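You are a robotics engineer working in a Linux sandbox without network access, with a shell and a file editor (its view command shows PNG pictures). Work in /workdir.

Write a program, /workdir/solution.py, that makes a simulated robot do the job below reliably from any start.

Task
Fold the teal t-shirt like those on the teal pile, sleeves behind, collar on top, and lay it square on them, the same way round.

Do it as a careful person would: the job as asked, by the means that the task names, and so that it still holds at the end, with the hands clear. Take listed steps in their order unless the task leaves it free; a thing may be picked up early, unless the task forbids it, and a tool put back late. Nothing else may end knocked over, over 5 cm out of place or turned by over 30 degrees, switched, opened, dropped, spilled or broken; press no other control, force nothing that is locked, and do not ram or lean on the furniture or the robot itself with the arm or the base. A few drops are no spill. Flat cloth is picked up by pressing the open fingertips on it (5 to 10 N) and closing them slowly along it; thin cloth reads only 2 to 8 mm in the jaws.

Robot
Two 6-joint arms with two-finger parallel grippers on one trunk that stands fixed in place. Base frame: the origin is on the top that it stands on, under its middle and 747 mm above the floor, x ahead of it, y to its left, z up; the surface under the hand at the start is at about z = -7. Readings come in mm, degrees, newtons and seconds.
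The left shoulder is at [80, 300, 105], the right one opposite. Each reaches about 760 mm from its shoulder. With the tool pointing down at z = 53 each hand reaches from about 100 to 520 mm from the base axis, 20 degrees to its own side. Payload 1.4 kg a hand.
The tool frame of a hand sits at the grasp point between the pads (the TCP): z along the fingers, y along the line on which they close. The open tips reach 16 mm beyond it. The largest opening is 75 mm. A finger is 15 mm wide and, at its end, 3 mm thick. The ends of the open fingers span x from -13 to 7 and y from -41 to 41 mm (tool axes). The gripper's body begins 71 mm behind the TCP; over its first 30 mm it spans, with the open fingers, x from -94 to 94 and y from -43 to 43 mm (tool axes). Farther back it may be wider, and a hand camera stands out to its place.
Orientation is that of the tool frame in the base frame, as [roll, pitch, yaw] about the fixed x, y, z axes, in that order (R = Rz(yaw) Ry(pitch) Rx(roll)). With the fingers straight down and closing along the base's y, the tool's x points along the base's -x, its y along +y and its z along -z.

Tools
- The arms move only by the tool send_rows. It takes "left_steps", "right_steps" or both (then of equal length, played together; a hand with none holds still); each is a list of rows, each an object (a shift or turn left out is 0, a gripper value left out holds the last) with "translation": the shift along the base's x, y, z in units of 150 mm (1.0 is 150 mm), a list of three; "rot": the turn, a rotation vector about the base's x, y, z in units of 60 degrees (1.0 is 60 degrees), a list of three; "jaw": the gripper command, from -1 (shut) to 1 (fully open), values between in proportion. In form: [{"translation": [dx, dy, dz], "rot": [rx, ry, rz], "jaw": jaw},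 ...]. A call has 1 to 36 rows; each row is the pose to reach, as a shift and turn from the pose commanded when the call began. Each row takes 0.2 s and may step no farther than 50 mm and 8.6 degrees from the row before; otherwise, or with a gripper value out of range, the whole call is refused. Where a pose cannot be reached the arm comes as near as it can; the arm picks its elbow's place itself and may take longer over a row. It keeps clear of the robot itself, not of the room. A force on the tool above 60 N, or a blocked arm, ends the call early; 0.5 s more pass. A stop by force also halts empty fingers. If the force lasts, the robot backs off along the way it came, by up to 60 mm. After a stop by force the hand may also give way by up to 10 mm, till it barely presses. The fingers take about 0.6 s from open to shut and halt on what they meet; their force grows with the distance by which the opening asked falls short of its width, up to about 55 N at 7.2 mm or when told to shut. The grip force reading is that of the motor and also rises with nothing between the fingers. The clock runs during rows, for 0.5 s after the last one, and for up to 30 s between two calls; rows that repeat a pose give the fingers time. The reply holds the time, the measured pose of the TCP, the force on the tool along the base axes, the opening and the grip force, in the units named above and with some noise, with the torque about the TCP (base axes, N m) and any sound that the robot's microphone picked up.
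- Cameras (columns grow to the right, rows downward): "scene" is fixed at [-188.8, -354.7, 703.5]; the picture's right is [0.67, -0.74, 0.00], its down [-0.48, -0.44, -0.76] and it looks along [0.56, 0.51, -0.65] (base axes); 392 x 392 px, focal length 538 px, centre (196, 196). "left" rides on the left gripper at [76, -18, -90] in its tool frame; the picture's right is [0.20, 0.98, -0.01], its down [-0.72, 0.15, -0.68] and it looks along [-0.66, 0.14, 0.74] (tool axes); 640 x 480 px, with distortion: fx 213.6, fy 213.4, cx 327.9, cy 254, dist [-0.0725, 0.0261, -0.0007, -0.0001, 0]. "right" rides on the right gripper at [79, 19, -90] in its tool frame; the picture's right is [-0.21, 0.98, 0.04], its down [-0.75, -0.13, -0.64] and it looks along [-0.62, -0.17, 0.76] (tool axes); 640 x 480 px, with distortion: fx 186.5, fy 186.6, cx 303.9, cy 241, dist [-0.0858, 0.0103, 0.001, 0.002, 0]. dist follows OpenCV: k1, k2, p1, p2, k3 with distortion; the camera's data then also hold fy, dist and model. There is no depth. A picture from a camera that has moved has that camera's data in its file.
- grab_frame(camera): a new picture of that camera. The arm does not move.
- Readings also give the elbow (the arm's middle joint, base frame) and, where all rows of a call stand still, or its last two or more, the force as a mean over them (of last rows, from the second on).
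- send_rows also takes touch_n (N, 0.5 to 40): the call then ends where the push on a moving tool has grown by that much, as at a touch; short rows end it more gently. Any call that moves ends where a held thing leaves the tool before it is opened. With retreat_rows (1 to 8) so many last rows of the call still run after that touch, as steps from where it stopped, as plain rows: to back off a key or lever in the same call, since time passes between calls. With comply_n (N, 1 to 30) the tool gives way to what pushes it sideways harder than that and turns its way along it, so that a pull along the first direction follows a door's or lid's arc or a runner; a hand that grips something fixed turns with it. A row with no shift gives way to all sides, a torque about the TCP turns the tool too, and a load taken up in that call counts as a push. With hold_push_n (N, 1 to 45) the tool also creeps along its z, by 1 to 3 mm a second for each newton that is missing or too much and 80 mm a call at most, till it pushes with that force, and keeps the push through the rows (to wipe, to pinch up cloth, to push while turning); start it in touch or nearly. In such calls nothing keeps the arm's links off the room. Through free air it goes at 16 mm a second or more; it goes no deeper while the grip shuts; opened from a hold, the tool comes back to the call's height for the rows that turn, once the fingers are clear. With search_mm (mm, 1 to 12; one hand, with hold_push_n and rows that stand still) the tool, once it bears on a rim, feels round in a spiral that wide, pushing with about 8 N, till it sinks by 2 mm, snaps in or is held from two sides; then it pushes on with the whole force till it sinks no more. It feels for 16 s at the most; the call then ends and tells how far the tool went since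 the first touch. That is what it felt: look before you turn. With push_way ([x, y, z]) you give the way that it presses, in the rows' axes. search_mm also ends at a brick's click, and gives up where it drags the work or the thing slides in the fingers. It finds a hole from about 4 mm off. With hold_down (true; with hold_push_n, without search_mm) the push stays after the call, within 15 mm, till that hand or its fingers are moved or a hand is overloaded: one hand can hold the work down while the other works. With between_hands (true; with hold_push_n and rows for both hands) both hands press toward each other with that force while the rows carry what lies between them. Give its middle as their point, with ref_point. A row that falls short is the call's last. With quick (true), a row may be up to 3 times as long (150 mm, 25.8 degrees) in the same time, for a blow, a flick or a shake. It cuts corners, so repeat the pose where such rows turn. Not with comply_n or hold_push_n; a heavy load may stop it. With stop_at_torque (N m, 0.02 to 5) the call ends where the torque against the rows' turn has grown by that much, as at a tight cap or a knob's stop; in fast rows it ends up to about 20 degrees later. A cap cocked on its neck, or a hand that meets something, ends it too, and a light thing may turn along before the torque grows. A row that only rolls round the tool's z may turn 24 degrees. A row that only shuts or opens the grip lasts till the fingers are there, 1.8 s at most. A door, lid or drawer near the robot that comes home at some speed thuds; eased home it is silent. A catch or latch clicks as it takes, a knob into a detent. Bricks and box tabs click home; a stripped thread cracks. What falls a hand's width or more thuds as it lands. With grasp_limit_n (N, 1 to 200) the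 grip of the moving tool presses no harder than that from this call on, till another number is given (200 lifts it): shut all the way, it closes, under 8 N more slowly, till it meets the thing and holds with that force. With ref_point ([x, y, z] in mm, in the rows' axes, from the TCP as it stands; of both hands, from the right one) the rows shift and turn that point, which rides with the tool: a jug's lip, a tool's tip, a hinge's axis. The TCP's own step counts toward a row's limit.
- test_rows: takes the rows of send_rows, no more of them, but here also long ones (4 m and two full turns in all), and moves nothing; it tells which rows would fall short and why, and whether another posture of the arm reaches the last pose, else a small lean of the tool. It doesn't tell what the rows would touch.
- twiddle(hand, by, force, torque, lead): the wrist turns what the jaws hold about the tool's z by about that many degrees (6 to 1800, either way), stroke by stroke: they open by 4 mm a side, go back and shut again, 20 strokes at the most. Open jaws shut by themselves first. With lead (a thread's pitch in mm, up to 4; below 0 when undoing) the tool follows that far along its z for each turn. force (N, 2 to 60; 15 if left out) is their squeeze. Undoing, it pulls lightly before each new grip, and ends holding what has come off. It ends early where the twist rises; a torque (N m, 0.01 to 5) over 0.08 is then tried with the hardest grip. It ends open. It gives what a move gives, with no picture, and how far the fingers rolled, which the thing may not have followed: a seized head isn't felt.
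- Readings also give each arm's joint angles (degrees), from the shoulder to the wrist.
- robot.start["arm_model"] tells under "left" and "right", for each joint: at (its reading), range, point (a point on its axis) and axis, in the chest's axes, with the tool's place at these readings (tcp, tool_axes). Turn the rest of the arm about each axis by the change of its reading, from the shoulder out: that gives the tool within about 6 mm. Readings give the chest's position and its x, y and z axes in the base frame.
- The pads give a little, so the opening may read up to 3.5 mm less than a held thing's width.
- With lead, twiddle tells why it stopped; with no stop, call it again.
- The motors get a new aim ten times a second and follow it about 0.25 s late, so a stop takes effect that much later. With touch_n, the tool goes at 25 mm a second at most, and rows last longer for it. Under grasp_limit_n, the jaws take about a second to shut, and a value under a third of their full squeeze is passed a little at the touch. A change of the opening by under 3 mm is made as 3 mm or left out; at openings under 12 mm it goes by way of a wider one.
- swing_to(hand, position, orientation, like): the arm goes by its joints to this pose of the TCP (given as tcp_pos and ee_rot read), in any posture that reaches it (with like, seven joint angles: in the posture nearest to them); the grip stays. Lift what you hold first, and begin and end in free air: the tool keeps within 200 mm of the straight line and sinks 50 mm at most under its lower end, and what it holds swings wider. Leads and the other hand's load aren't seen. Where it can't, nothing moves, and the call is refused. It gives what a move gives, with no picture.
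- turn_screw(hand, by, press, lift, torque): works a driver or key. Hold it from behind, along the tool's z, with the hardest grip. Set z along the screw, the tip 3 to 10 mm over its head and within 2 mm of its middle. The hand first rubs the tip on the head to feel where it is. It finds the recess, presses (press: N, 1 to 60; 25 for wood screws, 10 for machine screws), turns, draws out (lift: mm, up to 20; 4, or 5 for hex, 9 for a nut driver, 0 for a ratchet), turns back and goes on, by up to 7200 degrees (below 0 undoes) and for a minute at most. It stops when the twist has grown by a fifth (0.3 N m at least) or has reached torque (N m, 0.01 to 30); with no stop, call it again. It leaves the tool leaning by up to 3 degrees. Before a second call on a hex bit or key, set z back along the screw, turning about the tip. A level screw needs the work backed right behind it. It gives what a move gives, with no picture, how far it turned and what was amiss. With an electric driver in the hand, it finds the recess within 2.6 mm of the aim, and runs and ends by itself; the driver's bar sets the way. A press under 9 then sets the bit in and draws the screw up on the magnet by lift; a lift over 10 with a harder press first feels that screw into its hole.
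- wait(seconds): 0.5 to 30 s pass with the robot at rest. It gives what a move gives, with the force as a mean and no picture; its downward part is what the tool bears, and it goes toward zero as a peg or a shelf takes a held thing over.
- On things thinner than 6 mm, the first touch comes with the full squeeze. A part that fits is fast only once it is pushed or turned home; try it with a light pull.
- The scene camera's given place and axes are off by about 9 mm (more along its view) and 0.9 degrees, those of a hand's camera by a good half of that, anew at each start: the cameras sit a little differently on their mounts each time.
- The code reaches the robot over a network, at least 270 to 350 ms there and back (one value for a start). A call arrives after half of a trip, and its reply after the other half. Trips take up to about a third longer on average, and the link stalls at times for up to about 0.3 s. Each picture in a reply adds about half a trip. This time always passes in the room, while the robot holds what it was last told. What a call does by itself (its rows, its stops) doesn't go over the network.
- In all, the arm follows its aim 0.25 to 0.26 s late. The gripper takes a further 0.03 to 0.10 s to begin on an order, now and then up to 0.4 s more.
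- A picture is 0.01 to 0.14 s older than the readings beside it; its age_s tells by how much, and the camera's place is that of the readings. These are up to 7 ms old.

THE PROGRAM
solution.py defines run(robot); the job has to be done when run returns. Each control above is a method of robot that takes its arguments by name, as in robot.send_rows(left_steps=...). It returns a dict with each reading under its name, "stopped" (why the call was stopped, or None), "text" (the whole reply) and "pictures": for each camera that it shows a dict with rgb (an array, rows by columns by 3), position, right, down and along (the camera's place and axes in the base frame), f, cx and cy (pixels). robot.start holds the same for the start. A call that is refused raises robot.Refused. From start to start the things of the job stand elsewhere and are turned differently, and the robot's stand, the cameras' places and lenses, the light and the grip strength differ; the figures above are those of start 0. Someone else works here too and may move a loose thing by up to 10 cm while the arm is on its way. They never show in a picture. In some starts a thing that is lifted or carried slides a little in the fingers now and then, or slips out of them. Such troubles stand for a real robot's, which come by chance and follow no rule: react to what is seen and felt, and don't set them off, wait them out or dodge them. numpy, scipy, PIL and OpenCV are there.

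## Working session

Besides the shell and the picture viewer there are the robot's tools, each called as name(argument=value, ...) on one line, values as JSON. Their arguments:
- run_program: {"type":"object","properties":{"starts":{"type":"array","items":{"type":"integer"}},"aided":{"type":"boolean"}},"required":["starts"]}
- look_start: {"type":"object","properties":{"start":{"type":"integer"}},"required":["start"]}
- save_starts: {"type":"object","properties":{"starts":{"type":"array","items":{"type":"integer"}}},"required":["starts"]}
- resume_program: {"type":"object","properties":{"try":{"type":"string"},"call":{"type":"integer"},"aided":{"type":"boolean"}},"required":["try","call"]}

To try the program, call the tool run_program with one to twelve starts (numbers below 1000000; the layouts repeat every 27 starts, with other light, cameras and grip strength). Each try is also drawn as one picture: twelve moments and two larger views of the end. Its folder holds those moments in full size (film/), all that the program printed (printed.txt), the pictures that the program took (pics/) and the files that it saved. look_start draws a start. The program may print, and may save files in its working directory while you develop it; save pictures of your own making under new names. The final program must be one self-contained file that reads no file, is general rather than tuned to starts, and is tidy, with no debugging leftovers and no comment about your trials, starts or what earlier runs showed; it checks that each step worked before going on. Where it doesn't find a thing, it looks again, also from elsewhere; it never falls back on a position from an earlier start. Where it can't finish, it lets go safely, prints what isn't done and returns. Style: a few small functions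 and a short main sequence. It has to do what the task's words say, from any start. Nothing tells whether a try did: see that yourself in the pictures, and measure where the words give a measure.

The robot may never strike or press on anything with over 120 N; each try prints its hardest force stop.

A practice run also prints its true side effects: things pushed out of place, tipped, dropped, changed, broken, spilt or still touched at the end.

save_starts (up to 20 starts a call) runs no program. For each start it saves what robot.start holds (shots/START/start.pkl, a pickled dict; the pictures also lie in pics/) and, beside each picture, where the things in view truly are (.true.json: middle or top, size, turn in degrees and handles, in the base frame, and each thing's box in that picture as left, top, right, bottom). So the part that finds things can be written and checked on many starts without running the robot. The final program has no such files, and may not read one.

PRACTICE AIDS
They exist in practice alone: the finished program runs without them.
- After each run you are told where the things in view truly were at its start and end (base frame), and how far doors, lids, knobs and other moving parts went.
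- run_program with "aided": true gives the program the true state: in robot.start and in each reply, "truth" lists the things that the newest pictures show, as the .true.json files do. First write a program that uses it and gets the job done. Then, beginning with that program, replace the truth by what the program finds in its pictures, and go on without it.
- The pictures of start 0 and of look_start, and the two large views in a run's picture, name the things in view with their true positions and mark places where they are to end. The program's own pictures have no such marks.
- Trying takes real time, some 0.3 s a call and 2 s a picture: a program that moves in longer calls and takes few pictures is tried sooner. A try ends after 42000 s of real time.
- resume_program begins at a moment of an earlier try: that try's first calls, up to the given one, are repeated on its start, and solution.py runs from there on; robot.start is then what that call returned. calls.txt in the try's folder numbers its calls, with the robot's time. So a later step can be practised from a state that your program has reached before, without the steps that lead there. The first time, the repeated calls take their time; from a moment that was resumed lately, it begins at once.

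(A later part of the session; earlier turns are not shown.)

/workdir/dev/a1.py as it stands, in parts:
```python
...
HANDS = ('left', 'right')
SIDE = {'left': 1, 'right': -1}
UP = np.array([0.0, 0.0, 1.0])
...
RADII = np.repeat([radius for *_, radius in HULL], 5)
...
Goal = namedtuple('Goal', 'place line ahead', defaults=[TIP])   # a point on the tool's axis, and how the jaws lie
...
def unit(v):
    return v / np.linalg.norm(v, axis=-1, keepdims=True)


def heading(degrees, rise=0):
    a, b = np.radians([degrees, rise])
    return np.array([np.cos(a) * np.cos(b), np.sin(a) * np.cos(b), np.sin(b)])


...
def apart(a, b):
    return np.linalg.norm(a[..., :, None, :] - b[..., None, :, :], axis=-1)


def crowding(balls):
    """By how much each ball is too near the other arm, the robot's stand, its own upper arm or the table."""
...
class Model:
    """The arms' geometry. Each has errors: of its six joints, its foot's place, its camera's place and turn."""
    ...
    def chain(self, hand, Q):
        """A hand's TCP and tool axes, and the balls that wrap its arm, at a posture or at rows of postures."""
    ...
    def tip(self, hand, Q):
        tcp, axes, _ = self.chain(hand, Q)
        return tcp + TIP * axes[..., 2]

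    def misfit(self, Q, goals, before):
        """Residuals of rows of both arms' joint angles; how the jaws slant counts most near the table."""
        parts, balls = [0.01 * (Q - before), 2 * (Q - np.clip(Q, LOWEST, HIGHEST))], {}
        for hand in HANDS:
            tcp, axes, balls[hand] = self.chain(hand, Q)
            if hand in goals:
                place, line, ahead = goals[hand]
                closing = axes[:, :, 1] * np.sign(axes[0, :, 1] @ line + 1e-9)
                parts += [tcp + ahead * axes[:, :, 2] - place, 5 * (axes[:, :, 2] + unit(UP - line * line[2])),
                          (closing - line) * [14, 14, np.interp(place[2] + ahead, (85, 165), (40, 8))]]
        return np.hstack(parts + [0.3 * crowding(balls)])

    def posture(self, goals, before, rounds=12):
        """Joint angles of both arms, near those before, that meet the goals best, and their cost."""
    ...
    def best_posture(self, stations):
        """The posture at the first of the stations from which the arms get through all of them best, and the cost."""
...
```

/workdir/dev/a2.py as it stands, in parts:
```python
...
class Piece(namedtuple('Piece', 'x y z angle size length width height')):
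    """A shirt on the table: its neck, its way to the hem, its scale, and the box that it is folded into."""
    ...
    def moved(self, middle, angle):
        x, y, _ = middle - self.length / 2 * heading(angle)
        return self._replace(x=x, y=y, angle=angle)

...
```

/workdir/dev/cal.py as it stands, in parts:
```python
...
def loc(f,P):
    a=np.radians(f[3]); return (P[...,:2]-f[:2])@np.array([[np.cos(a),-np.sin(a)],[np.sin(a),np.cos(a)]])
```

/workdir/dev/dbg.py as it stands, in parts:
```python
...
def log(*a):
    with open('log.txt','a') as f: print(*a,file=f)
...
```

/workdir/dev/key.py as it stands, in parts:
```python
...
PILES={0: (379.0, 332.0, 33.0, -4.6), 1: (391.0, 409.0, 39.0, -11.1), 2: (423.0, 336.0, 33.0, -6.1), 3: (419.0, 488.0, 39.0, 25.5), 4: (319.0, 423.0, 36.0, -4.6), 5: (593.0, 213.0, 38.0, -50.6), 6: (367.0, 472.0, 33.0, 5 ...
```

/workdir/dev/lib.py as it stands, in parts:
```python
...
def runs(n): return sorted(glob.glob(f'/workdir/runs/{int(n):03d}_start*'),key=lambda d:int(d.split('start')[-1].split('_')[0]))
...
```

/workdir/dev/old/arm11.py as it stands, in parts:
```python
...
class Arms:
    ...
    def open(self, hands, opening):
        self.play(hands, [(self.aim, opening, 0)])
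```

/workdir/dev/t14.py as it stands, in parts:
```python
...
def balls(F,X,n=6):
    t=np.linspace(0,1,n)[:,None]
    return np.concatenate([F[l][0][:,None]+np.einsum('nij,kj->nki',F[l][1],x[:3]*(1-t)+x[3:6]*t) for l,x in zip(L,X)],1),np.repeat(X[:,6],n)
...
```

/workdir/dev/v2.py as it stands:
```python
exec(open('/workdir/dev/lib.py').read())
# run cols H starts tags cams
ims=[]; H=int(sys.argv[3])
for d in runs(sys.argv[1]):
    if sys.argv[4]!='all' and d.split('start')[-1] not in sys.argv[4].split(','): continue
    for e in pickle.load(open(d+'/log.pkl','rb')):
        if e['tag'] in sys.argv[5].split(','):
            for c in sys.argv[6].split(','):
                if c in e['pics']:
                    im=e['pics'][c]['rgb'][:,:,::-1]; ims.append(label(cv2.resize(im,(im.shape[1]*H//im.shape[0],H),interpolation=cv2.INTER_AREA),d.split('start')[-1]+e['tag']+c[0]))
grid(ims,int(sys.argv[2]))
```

View /workdir/dev/m.png

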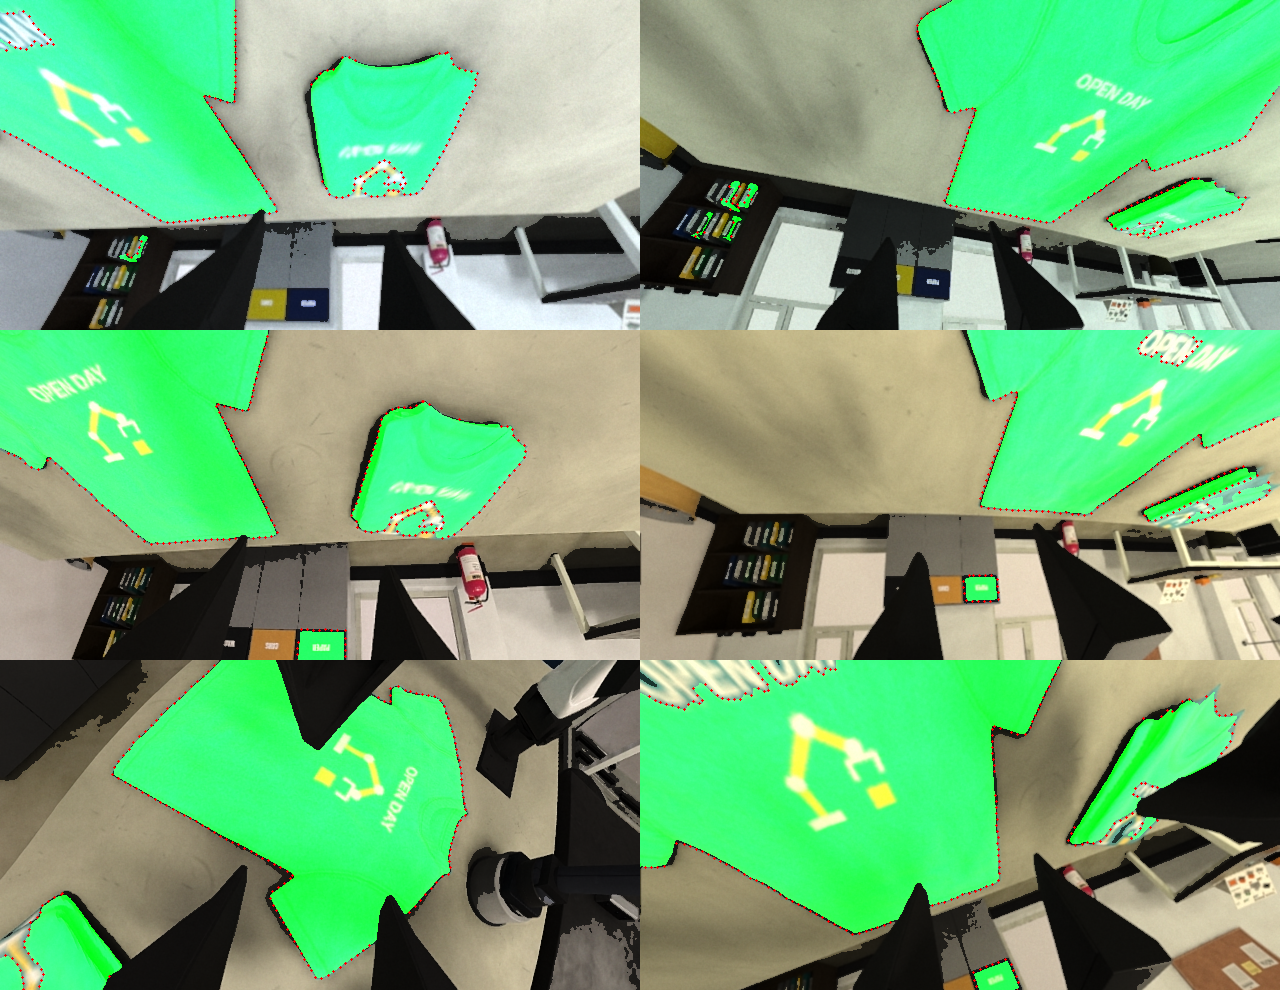

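```bash
cd /workdir/dev && cat > ev.py <<'E'
exec(open('/workdir/dev/cal.py').read()); exec(open('/workdir/dev/key.py').read())
I=lambda a:'('+','.join(f'{x:4.0f}' for x in np.ravel(a))+')'
print('st   centre      neck        hemR        hemL        sleeveL     sleeveR    top  corners   (pile frame from its truth centre; ideal neck -97,0 hem -97,-+20 sleeves -8,-+66)')
for d in runs(sys.argv[1]):
    i=int(d.split('start')[-1].split('_')[0]); E=[e for e in pickle.load(open(d+'/log.pkl','rb')) if e['tag']==sys.argv[2] and len({t['centre'][2] for t in e['truth']})>2]
    if not E: print(i,'-'); continue
    T=E[-1]['truth']; t=[t for t in T if t['name']=='teal t-shirt'][0]; p=max([t for t in T if 'folded' in t['name']],key=lambda t:t['centre'][2])
    a=PILES[i%27][3]; C=np.array(p['corners'])[:,:2]; f=np.r_[p['centre'],a]; c=loc(f,C); c=c[np.argsort(c[:,0])[:2]]; e=c[1]-c[0]
    if abs(np.linalg.norm(e)-184)<7: f[3]+=(np.degrees(np.arctan2(e[0],-e[1]))+90)%180-90
    print(f'{i:3d}',*[I(loc(f,np.array(x))) for x in [t['centre'],t['neck']]+t['own_corners']],f"{t['top_z']-p['top_z']:3.0f}",*[I(x) for x in loc(f,np.array(t['corners']))],f'{a:.0f} {f[3]-a:.0f}',t['lies_open'])
E
python3 ev.py 16 end2; python3 v2.py 16 4 240 4,7,8,15 over,out left,right
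```

```text
st   centre      neck        hemR        hemL        sleeveL     sleeveR    top  corners   (pile frame from its truth centre; ideal neck -97,0 hem -97,-+20 sleeves -8,-+66)
  0 (  11,  20) (-101, -10) ( -76,   0) ( -73,  53) ( -41,  19) (  -1,  70)  29 (  96, 111) ( -95, 118) ( -91, -85) ( 113, -74) -5 -0 0.31
  1 (  10,  20) (-104, -15) ( -79, -11) ( -80,  70) ( -80,  32) (  -9,  75)  38 ( -95, 122) ( -91, -85) ( 120, -64) ( 102,  83) -11 -3 0.3
  2 (  17,  19) ( -96,  -9) ( -80,  -1) ( -67,  51) ( -22,  11) (  -7,  73)  28 ( 104, 116) ( -84, 115) ( -87, -84) ( 121, -61) -6 2 0.3
  4 (  17,  13) (-102,  -2) ( -73,  -4) ( -64,  32) (   3, -21) ( -14,  63)  34 ( -93,  99) ( -89, -91) ( 112, -83) ( 109, 110) -5 2 0.29
  7 (  10,   5) ( -99,   3) ( -57, -69) ( -54,  24) (  11, -17) ( -37,  23)  53 (  84, 109) ( -78, 102) ( -84,-103) ( 103, -69) 14 3 0.28
  8 (  33,  -1) ( -82,  20) ( -48, -51) ( -21, -17) (  43, -48) ( -10,  31)  35 ( 143,  81) ( -88,  74) ( -83, -88) (  99, -92) 3 9 0.29
 10 (  15,  14) ( -99,  -8) ( -90,  -9) ( -67,  62) (  -7,   9) ( -23,  68)  29 ( -82, 100) ( -98, -86) ( 106, -81) ( 117, 107) -14 1 0.3
 11 (  23,  16) ( -98,   9) ( -74, -39) ( -36,  17) (   8, -15) (  -9,  49)  33 ( 112, 113) ( -87, 110) ( -83, -87) ( 117, -83) 8 1 0.31
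 12 (  31,  11) ( -91,  11) ( -72, -49) ( -33,  18) (  22, -21) ( -13,  39)  35 ( 133,  97) ( -68, 105) ( -76, -92) ( 126, -68) 13 1 0.3
 15 (  25,  11) ( -93,   7) ( -79,  -8) ( -32,   5) (  30, -15) (  -2,  53)  40 ( 117, 112) ( -75, 103) ( -89, -82) ( 116, -81) 16 4 0.3
 17 (  18,  -2) ( -92, -20) ( -83, -38) ( -73,  18) ( -34, -27) ( -18,  48)  44 ( 112,  72) ( -83, 100) ( -79,-106) ( 122, -84) -3 3 0.28
 25 (  26,   4) ( -89,  -4) ( -86, -24) ( -38,   5) (  37, -24) ( -30,  47)  32 ( 126,  97) ( -72,  93) ( -83,-100) ( 119, -81) 15 -1 0.29
```

View /workdir/dev/m.png

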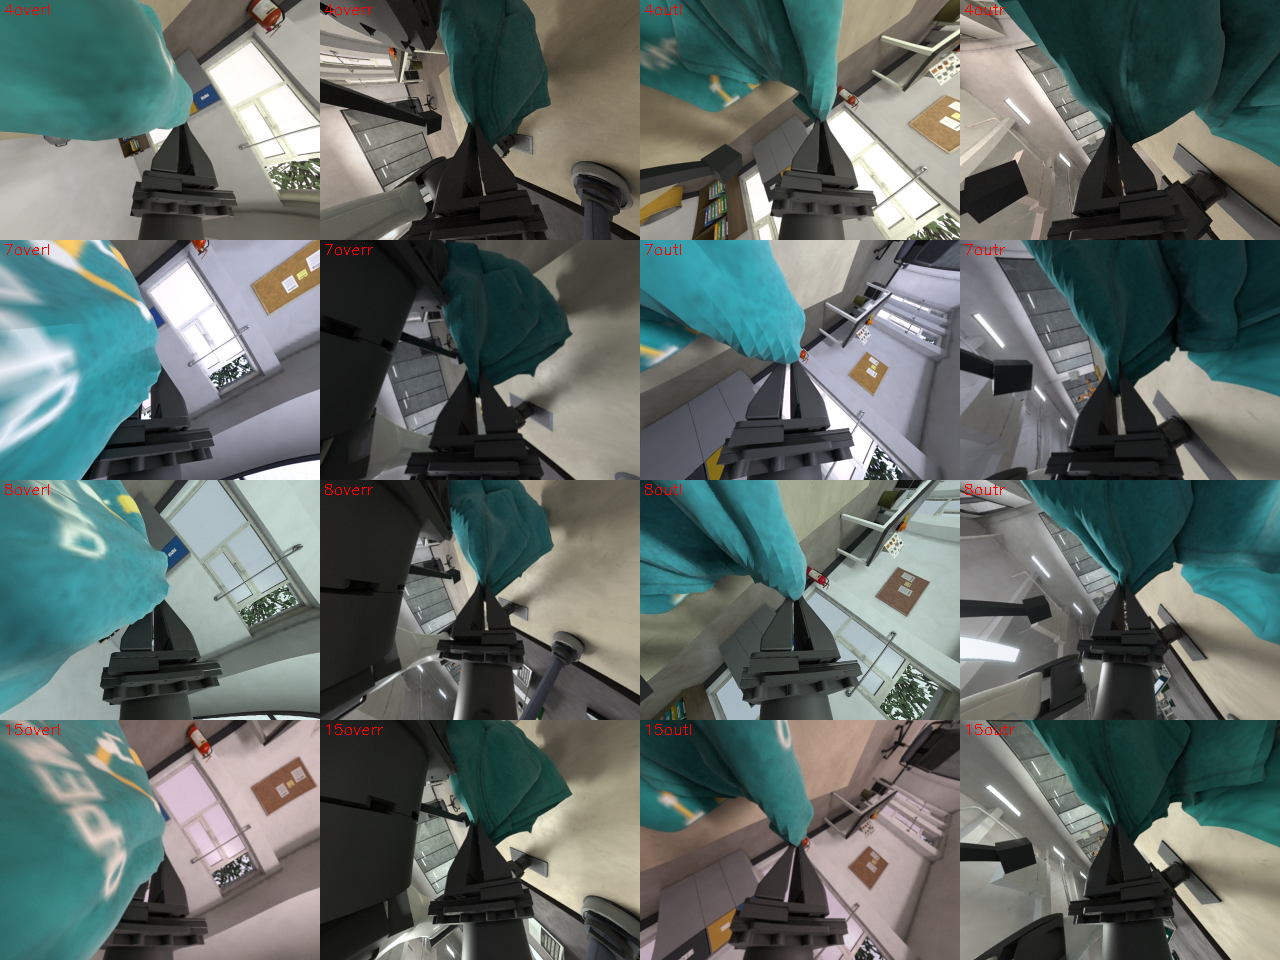

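```bash
cd /workdir/dev && python3 - <<'E'
exec(open('cal.py').read()); exec(open('a1.py').read()); M=Model(); I=lambda a:'('+','.join(f'{x:4.0f}' for x in np.ravel(a))+')'
for d in runs(16):
    out=[]
    for e in pickle.load(open(d+'/log.pkl','rb')):
        if e['tag'] in ('hang','over','out'):
            Q=np.hstack([np.delete(e['r'][k+'_joint angles'],2) for k in SIDE]); a,b=M.tip('right',Q),M.tip('left',Q); u=unit(b-a); v=unit(np.cross(UP,u)); F=np.array([u,v,np.cross(u,v)])
            out+=[e['tag']]+[I(F@(M.chain(h,Q)[2][29]-a)) for h in HANDS]
    print(d[-2:],*out)
E
```

```text
t0 hang (  22,  55,  19) (  46, -97,  96) over (  24,  58,   4) (  32,-114,  83) out (  53, -34,  88) (  95,-108,   9)
t1 hang (  26,  60,  23) (  48, -99,  94) over (  27,  51,  35) (  45,-112,  78) out (  19,  60, -10) (  95,-107,  15)
t2 hang (  22,  57,  14) (  44, -99,  95) over (  24,  60,   3) (  33,-113,  82) out (  44, -25,  78) (  90,-110,  21)
t4 hang (  20,  56,  19) (  44, -99,  95) over (  21,  52,  31) (  40,-114,  78) out (  40, -20,  90) ( 102,-101,   6)
t7 hang (  26,  55,  16) (  42, -99,  96) over (  29,  61,  -8) (  -4,-128,  66) out (  33, -16,  68) (  53,-128,  40)
t8 hang (  26,  56,  15) (  45, -98,  95) over (  29,  63,   2) (  21,-118,  79) out (  42, -21,  87) (  86,-114,  21)
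10 hang (  23,  56,  14) (  44, -99,  95) over (  22,  62,  -0) (  32,-116,  80) out (  20,  57,   3) (  98,-103,  19)
11 hang (  10,  47,  51) (  42, -95, 100) over (  14,  75,  -7) (   6,-126,  70) out (  22, -10,  78) (  73,-118,  39)
12 hang (  27,  57,  28) (  57, -98,  88) over (  27,  61,  11) (   8,-126,  70) out (  48, -15,  87) (  74,-120,  31)
15 hang (  21,  55,  18) (  40, -98,  98) over (  30,  64, -17) ( -15,-128,  65) out (  36, -10,  82) (  57,-128,  33)
17 hang (  26,  46, -22) (  27,-102,  98) over (  29,  51, -20) (   6,-121,  78) out (  31,  52, -15) (  70,-121,  33)
25 hang (  20,  53,  17) (  40, -99,  97) over (  24,  60,  -2) (   6,-123,  75) out (  33, -18,  57) (  73,-118,  39)
```

```bash
cd /workdir/dev && python3 - <<'E'
s=open('a1.py').read()
s=s.replace('''        return np.hstack(parts + [0.3 * crowding(balls)])
''','''                parts.append(0.3 * np.maximum(RADII[10:30] + 55 - apart(balls[hand][:, 10:30], cloth).min(-1), 0))
        return np.hstack(parts + [0.3 * crowding(balls)])
''').replace('''HIGHEST))], {}
''','''HIGHEST))], {}
        ends = [goal.place for goal in goals.values()]
        cloth = np.vstack([np.linspace(ends[0], ends[-1], 6) - drop * UP for drop in (0, 50, 100, 150)])
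''')
open('a1.py','w').write(s)
E
cat > t16.py <<'E'
exec(open('a1.py').read()+open('a2.py').read())
import sys
M=Model(); hc=sys.argv[1]; hf=[h for h in HANDS if h!=hc][0]
for th in map(int,sys.argv[2:]):
    for x,y in ((380,100),(380,200),(380,260),(340,300)):
        p=Piece(0,0,36,0,1,212,186,0).moved(np.array([x,y,0]),th)
        at=lambda s,z,l:{h:Goal(p.at(d,93-s,z),heading(th+90,l)) for h,d in ((hc,40),(hf,190))}
        S=[at(220,290,35),at(60,245,45),at(-10,170,50),at(170,15,35)]
        Q,c=M.best_posture(S); out=[]
        for g in S:
            Q,c=M.posture(g,Q,30); A=[M.chain(h,Q)[1] for h in (hc,hf)]
            out.append(f'{c:4.0f} '+' '.join(f'{np.degrees(np.arcsin(abs(a[:,1]@heading(th)))):2.0f}/{np.degrees(np.arcsin(a[:,2]@heading(th))):3.0f}/{np.degrees(np.arctan2(a[:,2]@heading(th+90),-a[2,2])):3.0f}' for a in A))
        print(hc[0],f'{th:3d}',x,y,*out,sep='|')
E
echo "cost twist/along/lean (collar, fold)"; python3 t16.py left 0 -20 -40 -60 > /tmp/a & python3 t16.py right -10 15 50 > /tmp/b; wait; cat /tmp/a /tmp/b
```

```text
cost twist/along/lean (collar, fold)
l|  0|380|100|  59  5/ 71/ 31  0/ 25/ 49|  53 12/ 65/ 55  1/ 24/ 54|  36 13/ 52/ 59  1/ 21/ 54|   9  0/ 33/ 35  1/ -5/ 35
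l|  0|380|200|  90  3/ 66/ 25 14/  3/ 60|  60  1/ 48/ 41  2/ -1/ 69|  53  0/ 41/ 47  5/ -2/ 73|  44  0/ 44/ 35 21/ -3/ 39
l|  0|380|260|  87  3/ 61/ 27  6/  1/ 65|  92  0/ 39/ 43  9/  2/ 78| 134  1/ 29/ 46 20/  9/ 87|  35  1/ 44/ 34 17/ -4/ 39
l|  0|340|300|  82  4/ 66/ 21  3/ -1/ 63| 101  0/ 39/ 43  9/  3/ 80| 278  1/ 29/ 45 19/ 12/ 92|  30  1/ 41/ 34 13/ -7/ 40
l|-20|380|100|  29  1/ 60/ 32  1/  7/ 44|  26  0/ 45/ 44  3/ -4/ 59|  22  0/ 44/ 50  4/ -5/ 61|   8  0/ 21/ 35  1/-20/ 35
l|-20|380|200|  29  2/ 54/ 31  2/ -7/ 47|  29  0/ 39/ 43  1/ -9/ 62|  29  0/ 39/ 48  1/ -9/ 67|  14  0/ 38/ 35  4/-14/ 36
l|-20|380|260|  34  1/ 51/ 31  1/ -7/ 52|  51  0/ 36/ 42  2/ -8/ 71|  72  0/ 34/ 47  5/ -5/ 81|  12  0/ 33/ 35  2/-20/ 36
l|-20|340|300|  42  4/ 60/ 23  1/ -8/ 52|  56  1/ 34/ 42  2/ -9/ 73|  99  1/ 30/ 47  5/ -5/ 87| 134 40/ 41/ -5  0/-10/ 35
l|-40|380|100|  16  0/ 47/ 34  1/ -4/ 38|   9  0/ 21/ 46  3/-20/ 51|   8  0/ 15/ 50  3/-23/ 55|   7  0/ 13/ 35  0/-24/ 35
l|-40|380|200|  16  0/ 45/ 34  0/-10/ 39|  17  0/ 29/ 44  1/-23/ 56|  16  0/ 30/ 49  1/-22/ 60|  26  9/ 46/ 26  0/-10/ 35
l|-40|380|260|  19  0/ 43/ 34  0/-10/ 45|  29  0/ 26/ 44  3/-24/ 65|  36  0/ 28/ 48  2/-21/ 72|  26 12/ 41/ 24  0/-10/ 35
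l|-40|340|300|  21  0/ 43/ 39  0/-11/ 47|  27  0/ 14/ 44  2/-19/ 66|  38  1/ 11/ 49  3/-20/ 75|  59 21/ 53/  4  0/-10/ 35
l|-60|380|100|  10  0/ 36/ 36  0/-11/ 35|   6  0/ 13/ 46  0/-24/ 44|   6  0/ 12/ 50  0/-24/ 49|   7  0/ 16/ 35  0/-23/ 35
l|-60|380|200|  10  0/ 36/ 36  0/-11/ 35|   6  0/ 11/ 47  1/-25/ 45|   6  0/ 12/ 50  1/-24/ 50|  10  3/ 28/ 33  0/-16/ 35
l|-60|380|260|  10  1/ 34/ 37  1/-13/ 37|   9  0/ 12/ 45  4/-25/ 53|  10  0/ 13/ 50  5/-24/ 59|   7  1/ 14/ 35  0/-24/ 35
l|-60|340|300|  16  3/ 37/ 44  2/-18/ 38|   9  0/ 11/ 45  4/-26/ 54|  10  0/ 13/ 50  5/-24/ 60|  14  6/ 14/ 30  0/-24/ 35
r|-10|380|100| 180  1/  6/ 35  6/  5/-106|  99  2/ 11/ 51 35/ 38/  3|  71  5/  3/ 61 27/ 25/ 21|  38  4/ 46/ 39  6/ 28/ 34
r|-10|380|200| 113  1/ 26/ 41 36/ 43/-20| 111  2/ 19/ 54 36/ 39/ -5| 105  7/ 12/ 60 34/ 30/ 10|  91  2/ 50/ 40 28/ 20/ 23
r|-10|380|260| 100  1/  7/ 43 35/ 41/-12| 102  1/-10/ 63 32/ 33/  7|  74  0/-11/ 71 21/ 19/ 25|  41 17/ 31/ 50  7/ 19/ 31
r|-10|340|300|  98  3/ 10/ 45 34/ 39/ -8| 108  2/-12/ 67 32/ 32/ 11|  74  0/-10/ 76 18/ 16/ 32|  64 21/ 27/ 55  9/ 18/ 30
r| 15|380|100| 125  0/ 25/ 38  3/ 25/-121| 136  0/ 11/ 45  5/ 25/-108| 138  0/ 10/ 50  6/ 27/-97| 326  1/ 10/ 35 45/ 27/-56
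r| 15|380|200| 128 13/ 36/ 33 35/ 50/-23|  96  3/ 21/ 49 35/ 38/  7|  63  3/ 13/ 61 23/ 24/ 21|  42  9/ 47/ 26  5/ 25/ 28
r| 15|380|260| 119 11/ 31/ 35 35/ 47/-18|  92  2/ 14/ 53 34/ 35/  8|  68  1/ -4/ 64 24/ 21/ 22|  24  7/ 41/ 32  1/ 21/ 33
r| 15|340|300| 107  8/ 25/ 37 35/ 43/-10|  94  3/ 10/ 58 33/ 35/ 11|  78  3/ -4/ 67 25/ 24/ 22|  18  3/ 34/ 36  2/ 19/ 33
r| 50|380|100| 270 42/ 40/ 49  4/ 24/-45| 292 58/ 18/ 71  6/ 23/-23| 259 48/  7/ 82  8/ 23/ -6| 206 33/ 19/ 63 34/ 37/  3
r| 50|380|200| 160  1/ 54/ 40  4/ 20/-42| 133  1/ 36/ 50  6/ 18/-25| 103  0/ 22/ 55 10/ 16/ -6| 122  0/ 39/ 37 38/ 31/ 13
r| 50|380|260| 218  4/ 72/ 57  0/ 24/-39| 157  8/ 56/ 53  2/ 25/-18|  99  7/ 50/ 55  0/ 24/  7| 191 36/ 52/-14 26/ 27/ 18
r| 50|340|300| 146  2/ 57/ 43  5/ 20/-37| 114  1/ 44/ 53 36/ 39/ -1|  91  0/ 33/ 57 29/ 24/ 12| 108  2/ 41/ 36 33/ 22/ 21
```

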